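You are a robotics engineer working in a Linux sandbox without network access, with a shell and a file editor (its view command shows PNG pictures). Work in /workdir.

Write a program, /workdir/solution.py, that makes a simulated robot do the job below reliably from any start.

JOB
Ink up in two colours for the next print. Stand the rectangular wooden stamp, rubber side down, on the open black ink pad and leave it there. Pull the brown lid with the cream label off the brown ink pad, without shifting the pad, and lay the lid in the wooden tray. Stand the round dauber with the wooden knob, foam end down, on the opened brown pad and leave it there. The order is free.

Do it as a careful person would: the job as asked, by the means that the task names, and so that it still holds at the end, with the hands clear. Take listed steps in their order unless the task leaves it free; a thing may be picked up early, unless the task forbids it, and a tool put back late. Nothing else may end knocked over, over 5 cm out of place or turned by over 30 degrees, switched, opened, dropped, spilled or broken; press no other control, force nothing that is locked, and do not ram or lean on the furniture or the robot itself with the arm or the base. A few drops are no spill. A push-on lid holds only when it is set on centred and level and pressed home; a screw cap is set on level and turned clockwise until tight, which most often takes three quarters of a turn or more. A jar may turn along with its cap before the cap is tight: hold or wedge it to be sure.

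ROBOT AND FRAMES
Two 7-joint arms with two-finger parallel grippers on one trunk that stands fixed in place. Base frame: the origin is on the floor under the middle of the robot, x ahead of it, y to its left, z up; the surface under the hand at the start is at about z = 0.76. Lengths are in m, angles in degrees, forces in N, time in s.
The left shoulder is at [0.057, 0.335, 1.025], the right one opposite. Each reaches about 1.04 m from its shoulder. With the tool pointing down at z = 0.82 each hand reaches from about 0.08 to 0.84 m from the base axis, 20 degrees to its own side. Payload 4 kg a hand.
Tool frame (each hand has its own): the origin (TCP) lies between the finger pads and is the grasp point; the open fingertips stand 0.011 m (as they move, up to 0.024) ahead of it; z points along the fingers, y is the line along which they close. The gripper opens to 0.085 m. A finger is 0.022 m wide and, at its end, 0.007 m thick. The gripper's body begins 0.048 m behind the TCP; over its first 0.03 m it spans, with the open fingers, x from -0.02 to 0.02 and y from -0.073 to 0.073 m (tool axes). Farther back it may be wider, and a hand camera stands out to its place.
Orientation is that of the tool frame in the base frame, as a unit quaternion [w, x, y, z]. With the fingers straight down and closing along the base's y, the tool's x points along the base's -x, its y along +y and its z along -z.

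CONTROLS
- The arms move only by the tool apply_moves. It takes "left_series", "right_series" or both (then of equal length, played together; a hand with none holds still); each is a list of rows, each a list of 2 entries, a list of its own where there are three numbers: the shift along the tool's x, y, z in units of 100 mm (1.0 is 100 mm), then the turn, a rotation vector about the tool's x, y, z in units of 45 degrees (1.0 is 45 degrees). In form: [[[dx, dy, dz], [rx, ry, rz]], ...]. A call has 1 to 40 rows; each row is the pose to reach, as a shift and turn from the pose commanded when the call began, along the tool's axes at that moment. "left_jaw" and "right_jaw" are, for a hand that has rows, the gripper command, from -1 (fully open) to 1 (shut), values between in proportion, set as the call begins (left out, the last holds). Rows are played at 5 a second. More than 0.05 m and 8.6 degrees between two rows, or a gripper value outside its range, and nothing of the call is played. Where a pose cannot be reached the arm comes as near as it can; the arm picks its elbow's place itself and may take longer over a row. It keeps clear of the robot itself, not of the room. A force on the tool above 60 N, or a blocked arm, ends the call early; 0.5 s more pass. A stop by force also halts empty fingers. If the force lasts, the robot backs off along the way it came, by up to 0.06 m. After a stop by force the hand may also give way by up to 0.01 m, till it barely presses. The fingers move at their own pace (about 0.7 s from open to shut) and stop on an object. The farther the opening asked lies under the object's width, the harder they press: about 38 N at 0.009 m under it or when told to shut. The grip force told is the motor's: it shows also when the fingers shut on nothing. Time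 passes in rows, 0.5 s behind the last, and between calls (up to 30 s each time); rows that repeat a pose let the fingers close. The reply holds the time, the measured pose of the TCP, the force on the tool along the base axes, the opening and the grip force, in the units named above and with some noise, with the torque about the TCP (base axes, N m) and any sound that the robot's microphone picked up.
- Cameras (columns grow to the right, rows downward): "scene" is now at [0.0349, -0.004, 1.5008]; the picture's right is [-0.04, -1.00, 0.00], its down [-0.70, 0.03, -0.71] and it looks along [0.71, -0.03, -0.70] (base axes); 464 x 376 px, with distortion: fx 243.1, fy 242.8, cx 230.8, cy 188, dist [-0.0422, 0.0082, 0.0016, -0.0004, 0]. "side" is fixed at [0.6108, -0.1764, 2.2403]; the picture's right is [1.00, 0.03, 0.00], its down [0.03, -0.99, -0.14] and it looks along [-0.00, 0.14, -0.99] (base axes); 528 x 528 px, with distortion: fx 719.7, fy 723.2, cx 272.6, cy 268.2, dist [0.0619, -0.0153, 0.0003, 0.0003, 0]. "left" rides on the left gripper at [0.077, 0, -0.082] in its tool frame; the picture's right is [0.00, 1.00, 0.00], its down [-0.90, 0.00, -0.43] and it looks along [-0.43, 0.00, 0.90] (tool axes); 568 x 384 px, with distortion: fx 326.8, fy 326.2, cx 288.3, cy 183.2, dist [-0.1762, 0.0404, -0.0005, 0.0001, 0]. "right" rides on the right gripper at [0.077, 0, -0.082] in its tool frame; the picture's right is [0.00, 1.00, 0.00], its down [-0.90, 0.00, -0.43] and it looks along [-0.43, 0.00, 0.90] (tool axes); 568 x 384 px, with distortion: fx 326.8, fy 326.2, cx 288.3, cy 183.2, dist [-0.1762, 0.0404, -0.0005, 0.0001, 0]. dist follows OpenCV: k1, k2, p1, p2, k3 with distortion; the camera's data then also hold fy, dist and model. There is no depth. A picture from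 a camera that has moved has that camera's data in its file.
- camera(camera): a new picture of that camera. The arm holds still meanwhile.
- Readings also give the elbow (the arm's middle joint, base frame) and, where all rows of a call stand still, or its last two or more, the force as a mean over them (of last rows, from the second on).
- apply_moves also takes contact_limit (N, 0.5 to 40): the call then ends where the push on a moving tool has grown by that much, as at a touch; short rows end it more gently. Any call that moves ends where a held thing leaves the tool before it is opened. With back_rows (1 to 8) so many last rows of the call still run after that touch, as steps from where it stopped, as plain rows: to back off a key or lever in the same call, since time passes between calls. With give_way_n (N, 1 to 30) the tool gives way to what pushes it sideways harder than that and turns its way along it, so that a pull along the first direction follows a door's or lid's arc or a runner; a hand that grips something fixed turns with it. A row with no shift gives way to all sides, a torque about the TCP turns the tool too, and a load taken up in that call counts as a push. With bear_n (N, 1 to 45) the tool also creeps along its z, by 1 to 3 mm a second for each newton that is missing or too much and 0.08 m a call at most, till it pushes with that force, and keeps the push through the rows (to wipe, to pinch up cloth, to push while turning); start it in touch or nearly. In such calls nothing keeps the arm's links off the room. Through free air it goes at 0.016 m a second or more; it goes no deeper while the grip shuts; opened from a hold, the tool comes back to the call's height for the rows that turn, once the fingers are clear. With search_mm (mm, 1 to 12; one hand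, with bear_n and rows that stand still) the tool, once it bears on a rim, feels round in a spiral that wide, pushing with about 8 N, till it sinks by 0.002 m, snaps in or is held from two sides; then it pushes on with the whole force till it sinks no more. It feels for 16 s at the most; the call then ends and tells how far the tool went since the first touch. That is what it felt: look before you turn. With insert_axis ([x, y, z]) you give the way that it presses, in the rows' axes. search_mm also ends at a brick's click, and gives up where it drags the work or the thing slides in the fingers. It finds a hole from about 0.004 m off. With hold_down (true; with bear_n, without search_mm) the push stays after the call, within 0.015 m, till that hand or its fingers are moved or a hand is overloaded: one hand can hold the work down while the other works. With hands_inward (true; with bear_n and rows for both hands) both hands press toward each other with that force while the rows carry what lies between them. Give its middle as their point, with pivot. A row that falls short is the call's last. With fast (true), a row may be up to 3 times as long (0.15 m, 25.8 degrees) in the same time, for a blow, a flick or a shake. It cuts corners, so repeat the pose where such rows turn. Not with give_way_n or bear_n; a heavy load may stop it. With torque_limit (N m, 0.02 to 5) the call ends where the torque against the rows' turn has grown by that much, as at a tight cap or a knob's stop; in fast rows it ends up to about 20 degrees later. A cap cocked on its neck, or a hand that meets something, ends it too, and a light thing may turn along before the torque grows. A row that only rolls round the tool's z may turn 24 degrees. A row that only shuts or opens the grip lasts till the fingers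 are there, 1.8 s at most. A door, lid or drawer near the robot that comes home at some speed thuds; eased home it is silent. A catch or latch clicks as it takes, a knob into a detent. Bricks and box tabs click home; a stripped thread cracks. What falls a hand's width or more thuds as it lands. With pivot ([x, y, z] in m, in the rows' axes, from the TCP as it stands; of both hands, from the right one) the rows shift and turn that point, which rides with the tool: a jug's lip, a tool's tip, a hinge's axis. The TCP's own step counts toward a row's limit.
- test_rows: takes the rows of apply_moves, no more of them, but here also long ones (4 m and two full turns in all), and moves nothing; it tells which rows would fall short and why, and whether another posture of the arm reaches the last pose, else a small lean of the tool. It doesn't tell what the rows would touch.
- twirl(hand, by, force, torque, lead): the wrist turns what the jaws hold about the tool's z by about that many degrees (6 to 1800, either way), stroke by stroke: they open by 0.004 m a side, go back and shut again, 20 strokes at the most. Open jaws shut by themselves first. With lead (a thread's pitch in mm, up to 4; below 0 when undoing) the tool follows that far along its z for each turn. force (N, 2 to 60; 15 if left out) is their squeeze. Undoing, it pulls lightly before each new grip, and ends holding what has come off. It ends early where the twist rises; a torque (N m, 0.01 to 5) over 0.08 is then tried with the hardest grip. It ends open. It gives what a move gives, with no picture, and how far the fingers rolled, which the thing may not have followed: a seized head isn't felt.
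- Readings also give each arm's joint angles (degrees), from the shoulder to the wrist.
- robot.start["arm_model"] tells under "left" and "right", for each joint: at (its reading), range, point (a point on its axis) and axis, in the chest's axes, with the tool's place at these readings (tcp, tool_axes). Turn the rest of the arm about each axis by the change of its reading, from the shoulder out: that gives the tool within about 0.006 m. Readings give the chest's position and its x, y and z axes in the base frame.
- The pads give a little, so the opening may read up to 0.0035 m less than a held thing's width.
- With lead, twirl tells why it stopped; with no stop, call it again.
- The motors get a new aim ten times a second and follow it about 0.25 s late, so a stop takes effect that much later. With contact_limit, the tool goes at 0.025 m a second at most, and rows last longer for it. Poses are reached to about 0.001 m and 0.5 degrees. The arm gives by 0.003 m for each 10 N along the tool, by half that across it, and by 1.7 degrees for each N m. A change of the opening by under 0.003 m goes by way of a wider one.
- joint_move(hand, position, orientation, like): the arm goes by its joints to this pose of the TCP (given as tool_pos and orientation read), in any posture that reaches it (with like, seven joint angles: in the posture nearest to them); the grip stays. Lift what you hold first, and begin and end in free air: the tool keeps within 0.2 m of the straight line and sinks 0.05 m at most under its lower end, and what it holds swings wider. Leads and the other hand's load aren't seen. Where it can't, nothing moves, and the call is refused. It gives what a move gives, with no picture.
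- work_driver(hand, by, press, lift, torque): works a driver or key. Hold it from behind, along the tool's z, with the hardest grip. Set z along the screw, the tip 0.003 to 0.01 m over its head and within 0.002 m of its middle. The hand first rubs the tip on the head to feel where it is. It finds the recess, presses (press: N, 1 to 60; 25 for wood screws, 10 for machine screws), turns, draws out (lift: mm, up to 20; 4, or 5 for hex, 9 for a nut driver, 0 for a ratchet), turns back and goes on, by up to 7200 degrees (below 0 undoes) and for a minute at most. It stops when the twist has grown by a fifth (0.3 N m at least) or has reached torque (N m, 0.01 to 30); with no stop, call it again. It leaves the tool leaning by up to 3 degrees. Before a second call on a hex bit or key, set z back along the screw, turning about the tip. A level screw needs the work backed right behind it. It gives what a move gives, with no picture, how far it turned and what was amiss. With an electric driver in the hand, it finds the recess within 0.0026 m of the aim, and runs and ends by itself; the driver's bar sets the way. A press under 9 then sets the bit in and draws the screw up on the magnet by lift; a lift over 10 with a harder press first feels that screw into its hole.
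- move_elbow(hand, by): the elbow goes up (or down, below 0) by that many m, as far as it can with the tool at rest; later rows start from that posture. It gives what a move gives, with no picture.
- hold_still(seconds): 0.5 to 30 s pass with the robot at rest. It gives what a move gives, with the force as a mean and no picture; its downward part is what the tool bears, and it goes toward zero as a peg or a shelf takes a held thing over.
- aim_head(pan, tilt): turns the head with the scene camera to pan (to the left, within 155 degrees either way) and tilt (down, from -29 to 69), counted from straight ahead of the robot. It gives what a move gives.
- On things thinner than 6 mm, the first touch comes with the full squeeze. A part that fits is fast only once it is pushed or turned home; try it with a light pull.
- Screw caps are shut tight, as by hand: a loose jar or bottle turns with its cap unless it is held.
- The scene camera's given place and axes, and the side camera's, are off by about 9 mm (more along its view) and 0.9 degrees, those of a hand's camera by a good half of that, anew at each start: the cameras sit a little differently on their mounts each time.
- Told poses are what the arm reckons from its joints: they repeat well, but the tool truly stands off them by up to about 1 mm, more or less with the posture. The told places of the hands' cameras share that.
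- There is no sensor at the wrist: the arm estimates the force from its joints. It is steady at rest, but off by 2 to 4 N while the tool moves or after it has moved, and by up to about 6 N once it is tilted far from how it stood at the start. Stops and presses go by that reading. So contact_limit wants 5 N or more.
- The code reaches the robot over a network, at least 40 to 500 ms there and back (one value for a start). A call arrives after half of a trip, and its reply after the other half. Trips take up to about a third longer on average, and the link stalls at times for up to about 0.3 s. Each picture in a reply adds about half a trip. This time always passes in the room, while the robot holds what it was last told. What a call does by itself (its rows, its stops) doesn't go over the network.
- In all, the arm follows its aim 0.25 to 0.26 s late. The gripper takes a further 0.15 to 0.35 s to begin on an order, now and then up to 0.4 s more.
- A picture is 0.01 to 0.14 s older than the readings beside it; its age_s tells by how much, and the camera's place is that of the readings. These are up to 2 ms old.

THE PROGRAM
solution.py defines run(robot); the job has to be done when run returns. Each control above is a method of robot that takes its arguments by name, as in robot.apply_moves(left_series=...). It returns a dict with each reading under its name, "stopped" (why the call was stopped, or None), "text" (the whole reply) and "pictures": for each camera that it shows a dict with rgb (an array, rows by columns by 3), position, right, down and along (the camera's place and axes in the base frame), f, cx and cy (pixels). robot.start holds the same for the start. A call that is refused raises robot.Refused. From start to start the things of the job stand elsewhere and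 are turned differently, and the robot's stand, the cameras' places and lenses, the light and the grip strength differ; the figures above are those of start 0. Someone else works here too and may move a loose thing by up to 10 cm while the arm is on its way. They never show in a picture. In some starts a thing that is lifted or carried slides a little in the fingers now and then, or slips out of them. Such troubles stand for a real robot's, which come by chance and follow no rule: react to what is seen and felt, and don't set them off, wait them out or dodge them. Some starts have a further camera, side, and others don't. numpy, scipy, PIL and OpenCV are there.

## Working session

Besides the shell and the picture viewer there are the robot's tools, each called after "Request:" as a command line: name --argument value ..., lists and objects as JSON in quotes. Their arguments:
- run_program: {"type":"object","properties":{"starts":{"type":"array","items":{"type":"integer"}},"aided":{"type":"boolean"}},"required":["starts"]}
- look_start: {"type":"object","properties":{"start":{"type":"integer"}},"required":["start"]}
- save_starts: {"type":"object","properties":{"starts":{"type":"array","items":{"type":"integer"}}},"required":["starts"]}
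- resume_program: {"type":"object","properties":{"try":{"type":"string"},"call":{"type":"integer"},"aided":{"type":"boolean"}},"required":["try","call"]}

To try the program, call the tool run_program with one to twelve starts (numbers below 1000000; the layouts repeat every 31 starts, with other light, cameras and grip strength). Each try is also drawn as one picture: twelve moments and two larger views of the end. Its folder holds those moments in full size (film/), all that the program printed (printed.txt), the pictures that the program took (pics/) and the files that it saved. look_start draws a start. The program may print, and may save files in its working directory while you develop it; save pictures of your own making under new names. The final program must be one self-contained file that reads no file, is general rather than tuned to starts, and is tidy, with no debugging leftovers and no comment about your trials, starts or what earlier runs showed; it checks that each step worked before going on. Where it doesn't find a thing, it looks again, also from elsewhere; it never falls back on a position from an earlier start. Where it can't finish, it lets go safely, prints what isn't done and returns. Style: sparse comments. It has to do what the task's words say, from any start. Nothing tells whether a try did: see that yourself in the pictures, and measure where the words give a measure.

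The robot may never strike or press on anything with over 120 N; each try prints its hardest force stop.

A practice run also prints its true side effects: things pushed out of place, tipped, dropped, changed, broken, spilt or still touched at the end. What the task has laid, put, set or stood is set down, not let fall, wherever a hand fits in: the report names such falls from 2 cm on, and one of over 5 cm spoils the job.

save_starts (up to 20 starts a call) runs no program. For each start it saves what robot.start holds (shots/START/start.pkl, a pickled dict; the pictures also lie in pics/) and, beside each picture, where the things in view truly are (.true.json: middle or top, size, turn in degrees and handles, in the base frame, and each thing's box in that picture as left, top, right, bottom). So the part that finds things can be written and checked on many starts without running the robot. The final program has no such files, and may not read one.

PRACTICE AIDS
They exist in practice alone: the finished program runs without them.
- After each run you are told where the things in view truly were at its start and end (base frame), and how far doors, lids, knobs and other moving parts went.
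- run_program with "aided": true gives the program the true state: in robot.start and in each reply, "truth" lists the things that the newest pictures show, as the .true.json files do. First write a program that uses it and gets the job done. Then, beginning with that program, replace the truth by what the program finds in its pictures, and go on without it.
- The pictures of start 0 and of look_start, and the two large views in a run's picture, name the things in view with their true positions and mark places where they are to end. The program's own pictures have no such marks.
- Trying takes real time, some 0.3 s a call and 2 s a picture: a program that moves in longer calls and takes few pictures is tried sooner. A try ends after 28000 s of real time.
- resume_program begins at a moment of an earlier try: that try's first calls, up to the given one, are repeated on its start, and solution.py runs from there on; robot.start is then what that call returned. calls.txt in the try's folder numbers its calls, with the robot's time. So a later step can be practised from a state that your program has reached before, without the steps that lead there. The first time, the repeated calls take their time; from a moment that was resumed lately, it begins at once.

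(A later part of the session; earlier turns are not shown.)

```bash
cd /workdir/dev; cat mk.sh; wc -l vis.py act.py hooks.py; cat act.py
```

```text
#!/bin/sh
cd /workdir/dev && cat vis.py act.py > sol.py && cat sol.py hooks.py $1 > ../solution.py && python3 -c "import ast;ast.parse(open('../solution.py').read())"
  477 vis.py
  778 act.py
   53 hooks.py
 1308 total


# ---------------------------------------------------------------- one arm

OPEN = 0.085
TRAVEL_HEIGHT = 0.9
EASY_POSTURE = [0, 35, -15, 95, 0, 20, 0]


class Trouble(Exception):
    pass


def angle_between(a, b):
    return float(np.degrees(Rotation.from_matrix(a.R.T @ b.R).magnitude()))


def above(pose, height):
    """The tool pose drawn up, square to the line along which the fingers close."""
    way = UP - pose.R[:, 1] * pose.R[2, 1]
    return pose + way * height / way[2]


def at_least(pose, z):
    return pose + UP * max(0, z - pose.p[2])


class Arm:
    def __init__(self, robot, readings, side):
        self.robot, self.readings, self.side = robot, readings, side
        self.sign = 1 if side == 'left' else -1
        self.shoulder = np.array([0.057, 0.335 * self.sign, 1.025])
        self.rest = Pose((0.48, 0.42 * self.sign, 1.02), hand_axes(0, 20))
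        self.mount, self.gains = np.zeros(6), None
        self.load = None

    @property
    def pose(self):
        w, x, y, z = self.readings[self.side + '_orientation']
        return Pose(self.readings[self.side + '_tool_pos'], Rotation.from_quat([x, y, z, w]).as_matrix())

    @property
    def width(self):
        return self.readings[self.side + '_width']

    @property
    def squeeze(self):
        return self.readings[self.side + '_grasp_force']

    def bearing(self, point):
        return float(np.degrees(np.arctan2(point[1] - self.shoulder[1], point[0] - self.shoulder[0])))

    def strain(self, pose, reach=0.712):
        """How awkward a tool pose is; infinite where the arm can't take it."""
        wrist = pose.p - 0.3095 * pose.R[:, 2]
        twist = wrap(pose.yaw - self.bearing(pose.p))
        inward = -pose.R[:, 2] @ spin(self.bearing(wrist))[:, 0]
        at_trunk = wrist[0] < 0.16 and abs(wrist[1]) < 0.25
        in_reach = 0.27 < distance(wrist, self.shoulder) < reach
        if at_trunk or not in_reach or abs(twist) > 160 or inward > 0.7 or pose.R[2, 2] > -0.4:
            return np.inf
        return (twist / 90) ** 2 + max(0, -self.sign * pose.p[1]) * 4 + max(0, inward - 0.25) * 8

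    def viewpoint(self, point, span, swing=0, tilt=25, sight=(0, -0.12)):
        """A tool pose whose camera has the point at that distance, on the given line of sight."""
        ray = np.array([-0.43, 0, 0.903]) + sight[0] * np.array([0, 1, 0]) + sight[1] * np.array([-0.903, 0, -0.43])
        ahead = np.array([0.077, 0, -0.082]) + span * ray / np.linalg.norm(ray)
        for share in (1, 0.5, 0):
            for t in sorted(range(-10, 61, 5), key=lambda t: abs(t - tilt)):
                axes = hand_axes(self.bearing(point) + swing * share, t)
                pose = at_least(Pose(point - axes @ ahead, axes), DESK + 0.115)
                if self.strain(pose) < np.inf:
                    return pose
        raise Trouble('a place to look from is out of reach')

    def play(self, rows, width=None, **options):
        if width is not None:
            options[self.side + '_jaw'] = float(np.clip(1 - 2 * width / OPEN, -1, 1))
        self.readings.update(self.robot.apply_moves(**{self.side + '_series': rows}, **options))
        self.readings['sounds'] += re.findall(r'\b(pop|snap)\b', self.readings['text'])
        return self.readings['stopped']

    def set_width(self, width):
        self.play(self.rows([self.pose] * 4), width)

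    def rows(self, path):
        steps = [self.pose.inverse() @ pose for pose in path]
        return [[(s.p * 10).tolist(), (Rotation.from_matrix(s.R).as_rotvec(degrees=True) / 45).tolist()] for s in steps]

    def press_down(self, force):
        self.play(self.rows([self.pose] * 6), bear_n=force, hold_down=True, insert_axis=(-self.pose.R[2]).tolist())

    def path(self, stops, step, twist_step):
        path = [self.pose]
        for stop in stops:
            last = path[-1]
            twist = Rotation.from_matrix(last.R.T @ stop.R).as_rotvec()
            count = int(max(distance(last.p, stop.p) / step, angle_between(last, stop) / twist_step)) + 1
            path += [Pose(last.p + (stop.p - last.p) * k / count, last.R @ turn(twist * k / count))
                     for k in range(1, count + 1)]
        return path[1:]

    def reaches(self, *stops):
        """Asks whether the arm can go through the poses on straight lines."""
        with suppress(self.robot.Refused):
            reply = self.robot.test_rows(**{self.side + '_series': self.rows(self.path(stops, 0.15, 25))})
            return 'fall short' not in reply['text']
        return False

    def move(self, *stops, step=0.04, width=None, **options):
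        """Goes through the poses on straight lines; tells why it stopped early, if it did."""
        path = self.path(stops + stops[-1:], step, 7)
        for start in range(0, len(path), 40):
            if self.play(self.rows(path[start:start + 40]), width, **options):
                return self.readings['stopped']
        return None

    def is_at(self, pose, slack=0.004):
        return distance(self.pose.p, pose.p) < slack and angle_between(self.pose, pose) < 3

    def swing(self, pose):
        """Goes to a pose in free air by the joints, into a relaxed posture."""
        x, y, z, w = Rotation.from_matrix(pose.R).as_quat().tolist()
        try:
            self.readings.update(self.robot.joint_move(hand=self.side, position=pose.p.tolist(),
                                                       orientation=[w, x, y, z], like=EASY_POSTURE))
        except self.robot.Refused:
            self.move(pose)

    def route(self, goal):
        """Stops on the way over everything on the desk to a pose."""
        here = self.pose
        stops = [at_least(here, TRAVEL_HEIGHT), at_least(goal, TRAVEL_HEIGHT), goal]
        if abs(wrap(here.yaw - self.bearing(here.p)) - wrap(goal.yaw - self.bearing(goal.p))) > 120:
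            middle = (stops[0].p + stops[1].p) / 2
            stops.insert(1, Pose(middle, hand_axes(self.bearing(middle), 25)))
        return stops

    def travel(self, goal, width=OPEN):
        if self.move(*self.route(goal), width=width):
            raise Trouble('the arm was stopped on its way')
        if not self.is_at(goal):
            self.move(at_least(self.pose, TRAVEL_HEIGHT + 0.03))
            self.swing(at_least(goal, TRAVEL_HEIGHT + 0.03))
            if self.move(goal) or not self.is_at(goal, 0.01):
                raise Trouble('the arm did not reach its place')

    def park(self):
        if not self.is_at(self.rest, 0.02):
            self.travel(self.rest)
        joints = np.abs(self.readings[self.side + '_joint angles'])
        if joints[2] > 100 or joints[4] > 100 or joints[6] > 120:
            self.swing(self.rest)

    def lower(self, goal, step=0.005, force=7):
        """Goes gently toward a pose; tells whether a touch stopped the tool."""
        return bool(self.move(goal, step=step, contact_limit=force))

    def look(self):
        picture = self.robot.camera(camera=self.side)['pictures'][self.side]
        if self.gains is None:
            self.gains = grey_gains(picture)
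        return View(picture, self.mount, self.gains, self.pose, self.width)


# ---------------------------------------------------------------- the job

GOES_ON = {'stamp': 'black pad', 'lid': 'tray', 'dauber': 'brown pad'}
HIDDEN_BY = {'black pad': ['stamp'], 'tray': ['lid'], 'brown pad': ['lid', 'dauber']}
BED = {'black pad': (0.038, 0.027, 0.017), 'brown pad': (0.038, 0.027, 0.017), 'tray': (0.094, 0.064, 0.0045)}
STATIONS = [(0.54, 0.2, 0.4), (0.79, 0.12, 0.28), (0.76, 0.38, 0.33), (0.48, 0.45, 0.33), (0.66, 0.02, 0.28),
            (0.42, 0.1, 0.3), (0.88, 0.2, 0.28), (0.62, 0.3, 0.26)]  # x, y to the hand's own side, distance
ATTEMPTS = 8
UNDONE = {'stamp': 'the stamp is not standing on the black pad',
          'lid': 'the brown lid is not lying in the tray',
          'dauber': 'the dauber is not standing on the brown pad'}

Grip = namedtuple('Grip', 'pose width opening cost')  # pose: the tool in the thing's frame
Load = namedtuple('Load', 'name held width origin')  # held: the thing in the tool's frame
Plan = namedtuple('Plan', 'cost arm grip goal')


def grips(name, pose):
    if name == 'dauber' and pose.lean > 45:
        flat = lying(np.array([-0.057, 0, 0.013]), UP * 0.017)
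        ways = [(hand_axes(yaw + skew, tilt), abs(skew) / 10) for skew in (0, -30, 30)
                for yaw, tilt in ((0, 60), (0, 50), (0, 40), (0, 0), (180, 0), (180, -30), (180, 30))]
        return [Grip(flat.inverse() @ Pose(flat.apply(KNOB) - axes @ (-0.005 * axes[2, 0], 0, 0.0155), axes),
                     0.025, 0.05, cost) for axes, cost in ways]
    if name == 'dauber':
        return [Grip(Pose(UP * (0.042 + tip_drop(0.025, tilt) * 0.9), hand_axes(yaw, tilt)), 0.025, 0.055, abs(tilt) / 30)
                for yaw in range(0, 360, 15) for tilt in range(-20, 41, 10)]
    if name == 'tray':
        walls = [(spin(yaw), 0.067 if yaw % 180 == 0 else 0.097) for yaw in range(0, 360, 90)]
        return [Grip(Pose(axes @ (0, side * half, 0.033), axes @ hand_axes(0, 0)), 0.006, 0.03, 0)
                for axes, half in walls for side in (-1, 1)]
    if name == 'lid':
        return [Grip(Pose(UP * (0.0022 + tip_drop(0.068, tilt)), hand_axes(yaw, tilt)), 0.068, opening,
                     abs(tilt) / 30 + (opening < 0.08))
                for yaw in (0, 180) for tilt in range(-20, 51, 10) for opening in (0.082, 0.076)]
    sides = [(90, 0.065, OPEN, 0), (-90, 0.065, OPEN, 0), (0, 0.033, 0.055, 1), (180, 0.033, 0.055, 1)]
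    # The fingertips stay well above the paper under the stamp, which they would pinch up.
    return [Grip(Pose(UP * (0.011 + tip_drop(width, tilt)), hand_axes(yaw, tilt)), width, opening,
                 cost + abs(tilt - 15) / 30)
            for yaw, width, opening, cost in sides for tilt in range(-10, 61, 5)]


@lru_cache
def hand_points(width):
    return np.concatenate([box_points(low, high, 0.006 if k < 4 else 0.015)
                           for k, (low, high) in enumerate(hand_boxes(width))])


def crowding(gap):
    return np.inf if gap < -0.003 else (max(0, 0.012 - gap) / 0.006) ** 2


def cheapest(options):
    return min(options, key=lambda option: option[0])


def ranked(options):
    return sorted((option for option in options if option[0] < np.inf), key=lambda option: option[0])


def least_cost(options):
    return next(iter(options), [np.inf])[0]


def hop(start, goal):
    """Roughly the way that a held thing is carried."""
    return at_least(start, goal.p[2] + 0.02), goal + UP * 0.02, goal


class Job:
    def __init__(self, robot):
        self.robot = robot
        self.readings = dict(robot.start, sounds=[])
        self.arms = [Arm(robot, self.readings, side) for side in ('left', 'right')]
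        self.things = {}
        self.done = set()
        self.attempts = dict.fromkeys(GOES_ON, 0)
        self.opened = self.made_room = False
        self.hold_force = 12

    def other(self, arm):
        return self.arms[arm is self.arms[0]]

    # ---- seeing

    def lies_over(self, point, name, margin=0.004):
        return name in self.things and box_distance(self.things[name].local(point)[:2], BED[name][:2]) < margin

    def surface(self, point):
        """The height of what is known to lie under a point."""
        return max([DESK] + [self.things[name].p[2] + BED[name][2] for name in BED if self.lies_over(point, name)])

    def on_surface(self, point, height=0.0):
        return np.append(point[:2], self.surface(point) + height)

    def resting(self, name, pose):
        """Where a thing that is let go at a pose comes to rest."""
        if name == 'dauber' and pose.lean > 45:
            return lying(self.on_surface(pose.apply(KNOB), 0.013), self.on_surface(pose.p, 0.017))
        foot = np.append(pose.p[:2], DESK) if name == 'tray' else self.on_surface(pose.p)
        return Pose(foot, spin(0 if name == 'dauber' else pose.yaw))

    def measure(self, view, name, pose):
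        pose, score = refine(view, name, pose)
        if name == 'dauber' and abs(self.resting(name, pose).p[2] - pose.p[2]) > 0.003:
            return refine(view, name, self.resting(name, pose))
        return pose, score

    def postures(self, view, name, guess):
        if name != 'dauber':
            return [guess]
        wood, middle = feature('wood', view.rgb), guess.p + UP * 0.035
        sight = (middle - view.eye.p) / (middle[2] - view.eye.p[2])
        upright = Pose(middle + sight * (self.surface(middle) - DESK))
        middle = middle + sight * (self.surface(middle) - DESK - 0.02)
        halves = [spin(yaw)[:, 0] * 0.03 for yaw in range(0, 360, 20)]
        toppled = [self.resting(name, lying(middle + half, middle - half)) for half in halves]
        return [self.resting(name, upright), max(toppled, key=lambda pose: silhouette_match(view, wood, pose))]

    def spot(self, view, name, radius=0.14):
        """Updates a thing's pose from a picture, first where it was, then within radius; tells if it was seen."""
        view = view.without(body(n, self.things[n]) for n in HIDDEN_BY.get(name, []) if n in self.things)
        known = self.things.get(name)
        best, best_score = None, 0.76 if name == 'dauber' else 0.69
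        if known is not None:
            pose, score = self.measure(view, name, known)
            if score > (0.65 if name == 'dauber' else 0.5) and distance(pose.p, known.p) < 0.015:
                only_confirms = score < 0.8 and distance(pose.p, known.p) < 0.005
                best, best_score = known if only_confirms else pose, max(best_score, score + 0.1)
        if best_score < 0.9:
            axis, foot = view.eye.R[:, 2], SHAPES[name].foot
            middle = view.eye.p + axis * (foot - view.eye.p[2]) / axis[2] if known is None else known.p
            for guess in guesses(view, name, np.append(middle[:2], foot), radius, 5):
                for start in self.postures(view, name, guess):
                    pose, score = self.measure(view, name, start)
                    if score > best_score and DESK - 0.012 < pose.p[2] < DESK + 0.04:
                        best, best_score = pose, score
                if best_score > 0.9:
                    break
        if best is not None:
            self.things[name] = best
        return best is not None

    def look_at(self, point, span, arm=None, **how):
        arm = arm or min(self.arms, key=lambda a: distance(a.shoulder, point) - 0.05 * (not a.is_at(a.rest, 0.02)))
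        self.other(arm).park()
        arm.travel(arm.viewpoint(np.asarray(point), span, **how))
        return arm.look()

    def look_close(self, name, farther=0.0, **how):
        before = self.things[name]
        span = (0.3 if name == 'tray' else 0.2) + farther
        view = self.look_at(before.apply(UP * SHAPES[name].size[2] * 0.6), span, **how)
< truncated lines 326-471 >
...lt)))
            pull = grip(puller, lid, facing @ Pose((0.034 - back + (60 - tilt) * 0.0003, 0,
                                                    0.0024 + tip_drop(0.067, tilt - 60)), hand_axes(0, tilt - 60)))
            cost = hold.cost + pull.cost + (60 - tilt) / 8 + abs(back - 0.025) * 50
            if cost < np.inf:
                held, start = pull.pose.inverse(), lid @ pull.pose
                cost += least_cost(self.placements(puller, 'lid', self.targets('lid'), held, start, 0.08))
            options.append((cost, holder, hold, pull))
        return cheapest(options)

    # ---- handling

    def confirm(self, arm, name):
        """Looks again at a thing that the hand is about to take."""
        before = self.things[name]
        if not self.spot(arm.look(), name):
            raise Trouble(f'the {name} is no longer under the hand')
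        if distance(before.p, self.things[name].p) > 0.015 or angle_between(before, self.things[name]) > 12:
            raise Trouble(f'the {name} has moved')
        return self.things[name]

    def reach_round(self, arm, goal):
        """Brings the open fingers down round a thing."""
        arm.move(above(goal, 0.035))
        if arm.lower(goal):
            if arm.pose.p[2] - goal.p[2] > 0.003:
                raise Trouble('the fingers met something')
            arm.move(above(arm.pose, 0.002))

    def take(self, arm, name, grip):
        arm.travel(above(self.things[name] @ grip.pose, 0.055), grip.opening)
        self.reach_round(arm, self.confirm(arm, name) @ grip.pose)
        arm.set_width(0)
        if abs(arm.width - grip.width) > 0.005:
            raise Trouble(f'the fingers did not close on the {name}')
        arm.load = Load(name, arm.pose.inverse() @ self.things[name], arm.width, self.things[name])
        if name != 'tray' and not self.check_load(arm, arm.look()):
            arm.load = None
            raise Trouble(f'the {name} is not between the fingers')

    def check_load(self, arm, view=None):
        """Makes sure that the thing is still held; with a picture, measures how it sits in the fingers."""
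        name, held, width, _ = arm.load
        self.things[name] = arm.pose @ held
        if arm.width < width - 0.008:
            self.things[name] = self.resting(name, self.things[name])
            arm.load = None
            raise Trouble(f'the {name} slipped out of the fingers')
        if view is None:
            return True
        pose, score = fit_held(view, name, arm.pose, held)
        if score > 0.5:
            self.things[name] = pose
            arm.load = arm.load._replace(held=arm.pose.inverse() @ pose)
        return score > 0.5

    def carry(self, arm, goal):
        """Takes the held thing, a little above all that lies on the way, to a place over the goal."""
        name, held = arm.load[:2]
        way = np.linspace((arm.pose @ held).p, (goal @ held).p, 30)
        tops = [body(other, pose)[:, 2].max() for other, pose in self.things.items() if other != name and
                box_distance(pose.local(way)[:, :2], np.array(SHAPES[other].size[:2]) / 2).min() < 0.075]
        height = max(tops + [DESK + 0.022]) + 0.014
        start, end = (pose + UP * (height - body(name, pose @ held)[:, 2].min()) for pose in (arm.pose, goal))
        stopped = arm.move(at_least(arm.pose, max(start.p[2], end.p[2])), step=0.012) or arm.move(end, step=0.022)
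        self.check_load(arm)
        if stopped or not arm.is_at(end, 0.008):
            raise Trouble(f'the hand was held up while carrying the {name}')

    def aim(self, arm, targets):
        """The tool pose that sets the held thing at a target, as it now sits in the fingers."""
        name, held, width, _ = arm.load
        for lean in (0, 0.06, -0.06, 0.12, -0.12):
            eased = Pose(np.zeros(3), turn([0, lean, 0])) @ held
            for _, goal in self.placements(arm, name, targets, eased, arm.pose, min(OPEN, width + 0.012), 0.728):
                if arm.reaches(*hop(arm.pose, goal)):
                    return goal
        raise Trouble(f'the {name} cannot be set down as it is held')

    def set_down(self, arm, targets):
        """Lowers the held thing till it rests and lets go; if it rests at another height, keeps hold of it."""
        self.carry(arm, self.aim(arm, targets))
        self.check_load(arm, arm.look())
        goal = self.aim(arm, targets)
        self.carry(arm, goal)
        touched = arm.lower(goal + UP * 0.007) or arm.lower(goal - UP * 0.012, step=0.002)
        self.check_load(arm)
        if not touched or abs(arm.pose.p[2] - goal.p[2]) > (0.006 if arm.load.name == 'lid' else 0.009):
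            return False
        self.let_go(arm)
        return True

    def let_go(self, arm):
        name, held, width, _ = arm.load
        self.things[name] = self.resting(name, arm.pose @ held)
        arm.load = None
        arm.set_width(min(OPEN, width + (0.012 if name == 'lid' else 0.025)))
        arm.move(above(arm.pose, 0.05), step=0.015)

    def target_is_there(self, arm):
        """Looks past the held thing at what it goes on; tells whether that stands where it was."""
        onto = GOES_ON[arm.load.name]
        goal, before = self.aim(arm, self.targets(arm.load.name)), self.things[onto]
        ahead = spin(goal.yaw)[:, 0]
        far_edge = np.abs(ahead @ before.R)[:2] @ BED[onto][:2]
        lookout = goal + ahead * (far_edge - 0.055 if onto == 'tray' else -0.045 - 0.035 * goal.R[2, 0])
        if goal.R[2, 0] < -0.4 or not arm.reaches(*hop(arm.pose, lookout), goal):
            return True  # It can't be seen with this grip; the touch will tell.
        self.carry(arm, lookout)
        view = arm.look()
        self.check_load(arm, view)
        if self.spot(view, onto):
            return distance(before.p, self.things[onto].p) < 0.02
        arm.move(arm.pose + UP * 0.1, step=0.02)
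        self.check_load(arm)
        if not self.spot(arm.look(), onto, 0.2) and onto != 'tray':
            raise Trouble(f'the {onto} is not where it was')
        return distance(before.p, self.things[onto].p) < 0.005

    def deliver(self, arm):
        name = arm.load.name
        for _ in range(4):
            if self.target_is_there(arm) and self.set_down(arm, self.targets(name)):
                return
        raise Trouble(f'the {name} found no rest on the {GOES_ON[name]}')

    def shift(self, name, targets):
        """Moves a thing to another place on the desk; the tray is slid."""
        plan = self.best_grip(name, targets)
        if plan is None:
            raise Trouble(f'there is no way to move the {name}')
        arm, grip = plan
        self.take(arm, name, grip)
        if name == 'tray':
            arm.lower(arm.pose + (targets[0].p - self.things[name].p), force=15)
            self.let_go(arm)
        elif not self.set_down(arm, targets):
            raise Trouble(f'the {name} found no rest on the desk')

    def make_room(self):
        """Moves the tray or the dauber a little aside if it crowds the brown pad; tells whether it did."""
        pad, options = self.closed_pad(), [(self.best_opening()[0] - 2.5, None, None)]
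        for name in {'tray', 'dauber'} & set(self.things):
            thing = self.things[name]
            away = pad.R[:, 1] * np.sign(pad.local(thing.p)[1])
            self.things[name] = thing + away * (0.025 if name == 'tray' else 0.05)
            options.append((self.best_opening()[0], name, self.things[name]))
            self.things[name] = thing
        _, name, target = cheapest(options)
        if name is None or self.made_room:
            return False
        self.locate(name)
        self.shift(name, [target])
        self.made_room = True
        return True

    def hold_pad(self, holder, grip):
        """Grips the brown pad's base from one end; gives the way to back off."""
        goal = self.closed_pad() @ grip.pose
        back = -spin(goal.yaw)[:, 0]
        holder.move(at_least(holder.pose, TRAVEL_HEIGHT + 0.04))
        holder.swing(goal + back * 0.025 + UP * 0.15)
        holder.move(goal + back * 0.02 + UP * 0.06, width=grip.opening)
        before = self.confirm(holder, 'lid')
        self.reach_round(holder, self.closed_pad() @ grip.pose)
        if distance(self.confirm(holder, 'lid').p[:2], before.p[:2]) > 0.005:
            raise Trouble('the brown pad is not centred between the fingers')
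        holder.set_width(0.066)
        holder.set_width(0)
        if abs(holder.width - grip.width) > 0.004:
            raise Trouble('the fingers did not close on the brown pad')
        if holder.squeeze > 1.2 * self.hold_force:  # The fingers touch the lid too, and must let it slide.
            holder.set_width(holder.width - 0.009 * self.hold_force / holder.squeeze)
        return back

    def pull_lid(self):
        """One hand keeps the pad's base on the desk while the other pulls the lid off; gives that hand."""
        cost, holder, hold, pull = self.best_opening()
        if cost == np.inf:
            raise Trouble('there is no room to hold the brown pad')
        puller = self.other(holder)
        puller.park()
        back = self.hold_pad(holder, hold)
        self.take(puller, 'lid', pull)
        holder.press_down(2 * self.hold_force + 2)
        start = puller.pose
        self.readings['sounds'] = []
        for _ in range(12):
            puller.play(puller.rows([puller.pose + UP * 0.003] * 2))
            if puller.pose.p[2] - start.p[2] > 0.006:
                break
        if self.lid_is_free():
            holder.move(holder.pose + UP * 0.012, step=0.003, width=hold.opening)
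            holder.set_width(hold.opening)
        if not self.lid_is_free():
            puller.move(start, step=0.003)
            puller.lower(start - UP * 0.012, step=0.002, force=18)
            self.let_go(puller)
            self.hold_force = min(20, self.hold_force + 4)
            raise Trouble('the lid did not come free')
        self.opened = True
        puller.move(start + UP * 0.03, step=0.008)
        holder.move(holder.pose + back * 0.05 + UP * 0.03, holder.pose + back * 0.05 + UP * 0.15, step=0.03)
        self.check_load(puller)
        return puller

    def lid_is_free(self):
        """The lid pops as it comes off, and snaps if it goes home again."""
        return self.readings['sounds'][-1:] == ['pop']

    def lid_is_on(self):
        lid = self.things['lid']
        seated = lid.lean < 6 and abs(lid.p[2] - SHAPES['lid'].foot) < 0.0035 and not self.lies_over(lid.p, 'tray')
        return seated or not self.opened

    def place(self, name):
        onto, thing = GOES_ON[name], self.things[name]
        if not self.lies_over(thing.p, onto, 0.03):
            self.locate(onto)
        if name == 'lid' and self.lid_is_on():
            if not self.make_room():
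                self.deliver(self.pull_lid())
            return
        plan = self.best_grip(name, self.targets(name))
        if plan:
            arm, grip = plan
            self.take(arm, name, grip)
            self.deliver(arm)
        elif name == 'dauber' and thing.lean > 45:
            self.shift(name, self.handier_places(thing))
        else:
            raise Trouble(f'there is no way to take the {name} to the {onto}')

    def handier_places(self, dauber):
        """Poses near a toppled dauber, clear of other things, from which it can be stood on the pad."""
        places, middle = [], dauber.apply(KNOB / 2)
        for x, y, yaw in product((0, -0.05), (0, -0.06, 0.06), range(0, 360, 45)):
            centre, half = middle + (x, y, 0), spin(yaw)[:, 0] * 0.03
            place = self.things['dauber'] = self.resting('dauber', lying(centre + half, centre - half))
            if self.clearance(body('dauber', place) + UP * 0.002, ['dauber']) > 0.01:
                places.append((least_cost(self.plans('dauber', self.targets('dauber'))) + 20 * np.hypot(x, y), place))
        self.things['dauber'] = dauber
        return [place for _, place in ranked(places)[:8]]

    def is_placed(self, name):
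        onto, view = GOES_ON[name], self.locate(name)
        if self.lies_over(self.things[name].p, onto, 0.03):
            self.spot(view, onto, 0.05)
        elif onto not in self.things:
            return False
        thing = self.things[onto].inverse() @ self.things[name]
        foot = np.split(body(name, thing), 2)[0]
        within = (np.abs(foot[:, :2]) < np.array(BED[onto][:2]) + 0.002).all()
        return within and thing.lean < 8 and abs(thing.p[2] - BED[onto][2]) < 0.006

    def put_back(self, arm):
        name, held, _, origin = arm.load
        with suppress(Trouble):
            self.carry(arm, origin @ held.inverse())
        if arm.load:
            drop = body(name, arm.pose @ held)[:, 2].min() - DESK + 0.015
            arm.lower(arm.pose - UP * drop, step=0.003, force=18 if name == 'lid' else 7)
            self.let_go(arm)

    def withdraw(self):
        """Puts back whatever is held, and takes both hands away."""
        for arm in self.arms:
            if arm.load:
                self.put_back(arm)
        for arm in sorted(self.arms, key=lambda a: a.pose.R[2, 2]):
            if arm.pose.p[2] < TRAVEL_HEIGHT - 0.02:
                arm.set_width(min(OPEN, arm.width + 0.012))
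                clear = above(arm.pose, 0.04)
                arm.move(clear, at_least(clear, TRAVEL_HEIGHT + 0.03), step=0.02)
            if arm.pose.R[2, 2] > -0.75:
                arm.swing(arm.rest)
            arm.park()

    def see_to(self, name):
        """Looks whether a step is done and works at it till it is, or till the attempts are used up."""
        self.done.discard(name)
        while True:
            try:
                if self.is_placed(name):
                    self.done.add(name)
                if name in self.done or self.attempts[name] >= ATTEMPTS:
                    return
                self.place(name)
            except (Trouble, self.robot.Refused) as trouble:
                print(f'{name}: {trouble}')
            self.withdraw()
            self.attempts[name] += 1
            if self.attempts[name] > ATTEMPTS:
                return

    def work(self):
        """Goes through the steps again and again till one round finds nothing left to do."""
        self.prepare()
        before = None
        while before != self.attempts:
            before = dict(self.attempts)
            for name in GOES_ON:
                if self.attempts[name] <= ATTEMPTS and (name != 'dauber' or 'lid' in self.done):
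                    self.see_to(name)


def run(robot):
    job = Job(robot)
    for stage in (job.work, job.withdraw):
        try:
            stage()
        except (Trouble, robot.Refused) as trouble:
            print(f'Stopped: {trouble}')
    undone = [text for name, text in UNDONE.items() if name not in job.done]
    print('Not done: ' + '; '.join(undone) if undone else 'All three steps are done.')
```

```bash
cd /workdir/dev; sed -n 320,475p act.py
```

```text
            return None
        if farther or distance(before.p, self.things[name].p) > 0.04:
            span = 0.3 if name == 'tray' else 0.2
            view = self.look_at(self.things[name].apply(UP * SHAPES[name].size[2] * 0.6), span)
            return view if self.spot(view, name, 0.06) else None
        return view

    def stations(self):
        for (x, y, span), arm in product(STATIONS, self.arms):
            point = (x, y * arm.sign, DESK)
            yield self.look_at(point, span, arm, swing=-arm.bearing(point))

    def locate(self, name):
        """Looks at a thing from close by, searching the desk if need be; gives the picture."""
        if name in self.things:
            view = self.look_close(name) or self.look_close(name, 0.1, swing=30, tilt=15)
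            if view:
                return view
        for far_view in self.stations():
            self.things.pop(name, None)
            view = self.spot(far_view, name, 0.33) and self.look_close(name)
            if view:
                return view
        self.things.pop(name, None)
        raise Trouble(f'the {name} was not found')

    def calibrate(self, arm):
        """Works out how the hand's camera sits on its mount, from four pictures of the lid's label."""
        scale = np.array([0.003, 0.003, 0.006, 0.006, 0.006, 0.006, 0.02, 0.02, 0.1])
        lid, sightings = self.things['lid'], []
        for span, swing, tilt, sight in ((0.28, 0, 28, (0.35, -0.12)), (0.19, 70, 20, (0, -0.12)),
                                         (0.19, -60, 20, (0, -0.12)), (0.17, 0, 12, (-0.25, -0.15))):
            view = self.look_at(lid.apply(UP * 0.013), span, arm, swing=swing * arm.sign, tilt=tilt, sight=sight)
            if not self.spot(view, 'lid', 0.06):
                return False
            sightings.append(trace(view, 'lid', self.things['lid'], 0.002))
        lid = Pose(np.append(lid.p[:2], SHAPES['lid'].foot), spin(self.things['lid'].yaw))

        def lid_for(x):
            ahead, aside, yaw = (x * scale)[6:]
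            return lid.nudged(np.array([ahead, aside, 0, 0, 0, yaw]))

        def errors(x):
            for sighting in sightings:
                sighting.view.remount((x * scale)[:6])
            return np.concatenate([misfit(s, 'lid', lid_for(x)) for s in sightings] + [0.7 * x[:6]])
        result = least_squares(errors, np.zeros(9), loss='soft_l1')
        if np.percentile(np.abs(result.fun), 90) > 1.5 or np.abs(result.x[:6]).max() > 5:
            return False
        arm.mount = (result.x * scale)[:6]
        self.things['lid'] = lid_for(result.x)
        return True

    def closed_pad(self):
        """The brown pad's pose while its lid is on."""
        lid = self.things['lid']
        self.things['brown pad'] = Pose(np.append(lid.p[:2], DESK), spin(lid.yaw))
        return self.things['brown pad']

    def prepare(self):
        for arm in self.arms:
            arm.move(at_least(arm.pose, TRAVEL_HEIGHT + 0.05))
            arm.swing(arm.rest)
        for arm in self.arms:
            if not arm.is_at(arm.rest, 0.02):
                arm.swing(arm.rest)
            arm.look()
        self.locate('lid')
        for arm in self.arms:
            for _ in range(3):
                if self.calibrate(arm):
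                    break
                self.locate('lid')
        self.closed_pad()
        for view in self.stations():
            if all([name in self.things or self.spot(view, name, 0.33) for name in SHAPES]):
                break

    # ---- planning

    def clearance(self, points, ignore):
        """The least distance from points to the known things; very negative under the desk top."""
        gaps = [1.0 if points[:, 2].min() > DESK else -1.0]
        for name, pose in self.things.items():
            if name not in ignore:
                size = np.array(SHAPES[name].size)
                q = pose.local(points) - UP * size[2] / 2
                side = box_distance(q[:, :2], size[:2] / 2, size[0] / 2 if name == 'dauber' else 0.004)
                if name == 'tray':
                    side = np.abs(side + 0.003) - 0.003
                over = np.abs(q[:, 2]) - size[2] / 2
                gaps.append(box_distance(np.column_stack([side, over]) + 1, (1, 1)).min())
        return min(gaps)

    def cost(self, arm, pose, opening, ignore, reach=0.712):
        strain = arm.strain(pose, reach)
        if strain == np.inf:
            return strain
        return strain + crowding(self.clearance(pose.apply(hand_points(opening)), ignore))

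    def targets(self, name):
        onto = GOES_ON[name]
        yaws = range(0, 360, {'stamp': 180, 'lid': 90, 'dauber': 15}[name])
        return [self.things[onto] @ Pose(UP * BED[onto][2], spin(yaw)) for yaw in yaws]

    def placements(self, arm, name, targets, held, start, opening, reach=0.712):
        """Costs and tool poses for setting a held thing down at one of the targets, the cheapest first."""
        goals = [target @ held.inverse() for target in targets]
        return ranked((self.cost(arm, goal, opening, [name], reach) + (angle_between(start, goal) / 120) ** 4, goal)
                      for goal in goals)

    def plans(self, name, targets):
        """Ways to take a thing to one of the targets, the cheapest first."""
        thing, waiting = self.things[name], []
        picks = ranked((grip.cost + self.cost(arm, thing @ grip.pose, grip.opening, [name]), arm, grip)
                       for arm in self.arms for grip in grips(name, thing))
        for cost, arm, grip in picks:
            while waiting and waiting[0].cost <= cost:
                yield waiting.pop(0)
            places = self.placements(arm, name, targets, grip.pose.inverse(), thing @ grip.pose, grip.opening)
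            waiting = ranked(waiting + [Plan(cost + more, arm, grip, goal) for more, goal in places[:12:2]])
        yield from waiting

    def best_grip(self, name, targets):
        """The hand and the grip of the cheapest plan that the arm says it can follow, if there is one."""
        for _, arm, grip, goal in islice(self.plans(name, targets), 60):
            pick = self.things[name] @ grip.pose
            self.other(arm).park()
            if arm.reaches(*arm.route(above(pick, 0.055)), pick, *hop(pick, goal)):
                return arm, grip
        return None

    def best_opening(self):
        """The cost, the hand that holds the brown pad's base, its grip, and the other hand's grip on the lid."""
        pad, lid = self.closed_pad(), self.things['lid']

        def grip(arm, thing, pose):
            cost, opening = cheapest((self.cost(arm, thing @ pose, opening, ['lid', 'brown pad']) + extra, opening)
                                     for opening, extra in ((0.079, 0), (0.075, 1)))
            return Grip(pose, 0.068, opening, cost)
        options = []
        for holder, yaw, back, tilt in product(self.arms, (0, 180), (0.025, 0.031, 0.037, 0.018, 0.012), (60, 50, 40)):
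            puller, facing = self.other(holder), Pose(np.zeros(3), spin(yaw))
            # The two grips lie side by side, or the pull would tip the pad.
            hold = grip(holder, pad, facing @ Pose((-back, 0, 0.0013 + tip_drop(0.067, tilt)), hand_axes(0, tilt)))
            pull = grip(puller, lid, facing @ Pose((0.034 - back + (60 - tilt) * 0.0003, 0,
                                                    0.0024 + tip_drop(0.067, tilt - 60)), hand_axes(0, tilt - 60)))
            cost = hold.cost + pull.cost + (60 - tilt) / 8 + abs(back - 0.025) * 50
            if cost < np.inf:
                held, start = pull.pose.inverse(), lid @ pull.pose
                cost += least_cost(self.placements(puller, 'lid', self.targets('lid'), held, start, 0.08))
            options.append((cost, holder, hold, pull))
        return cheapest(options)

    # ---- handling
```

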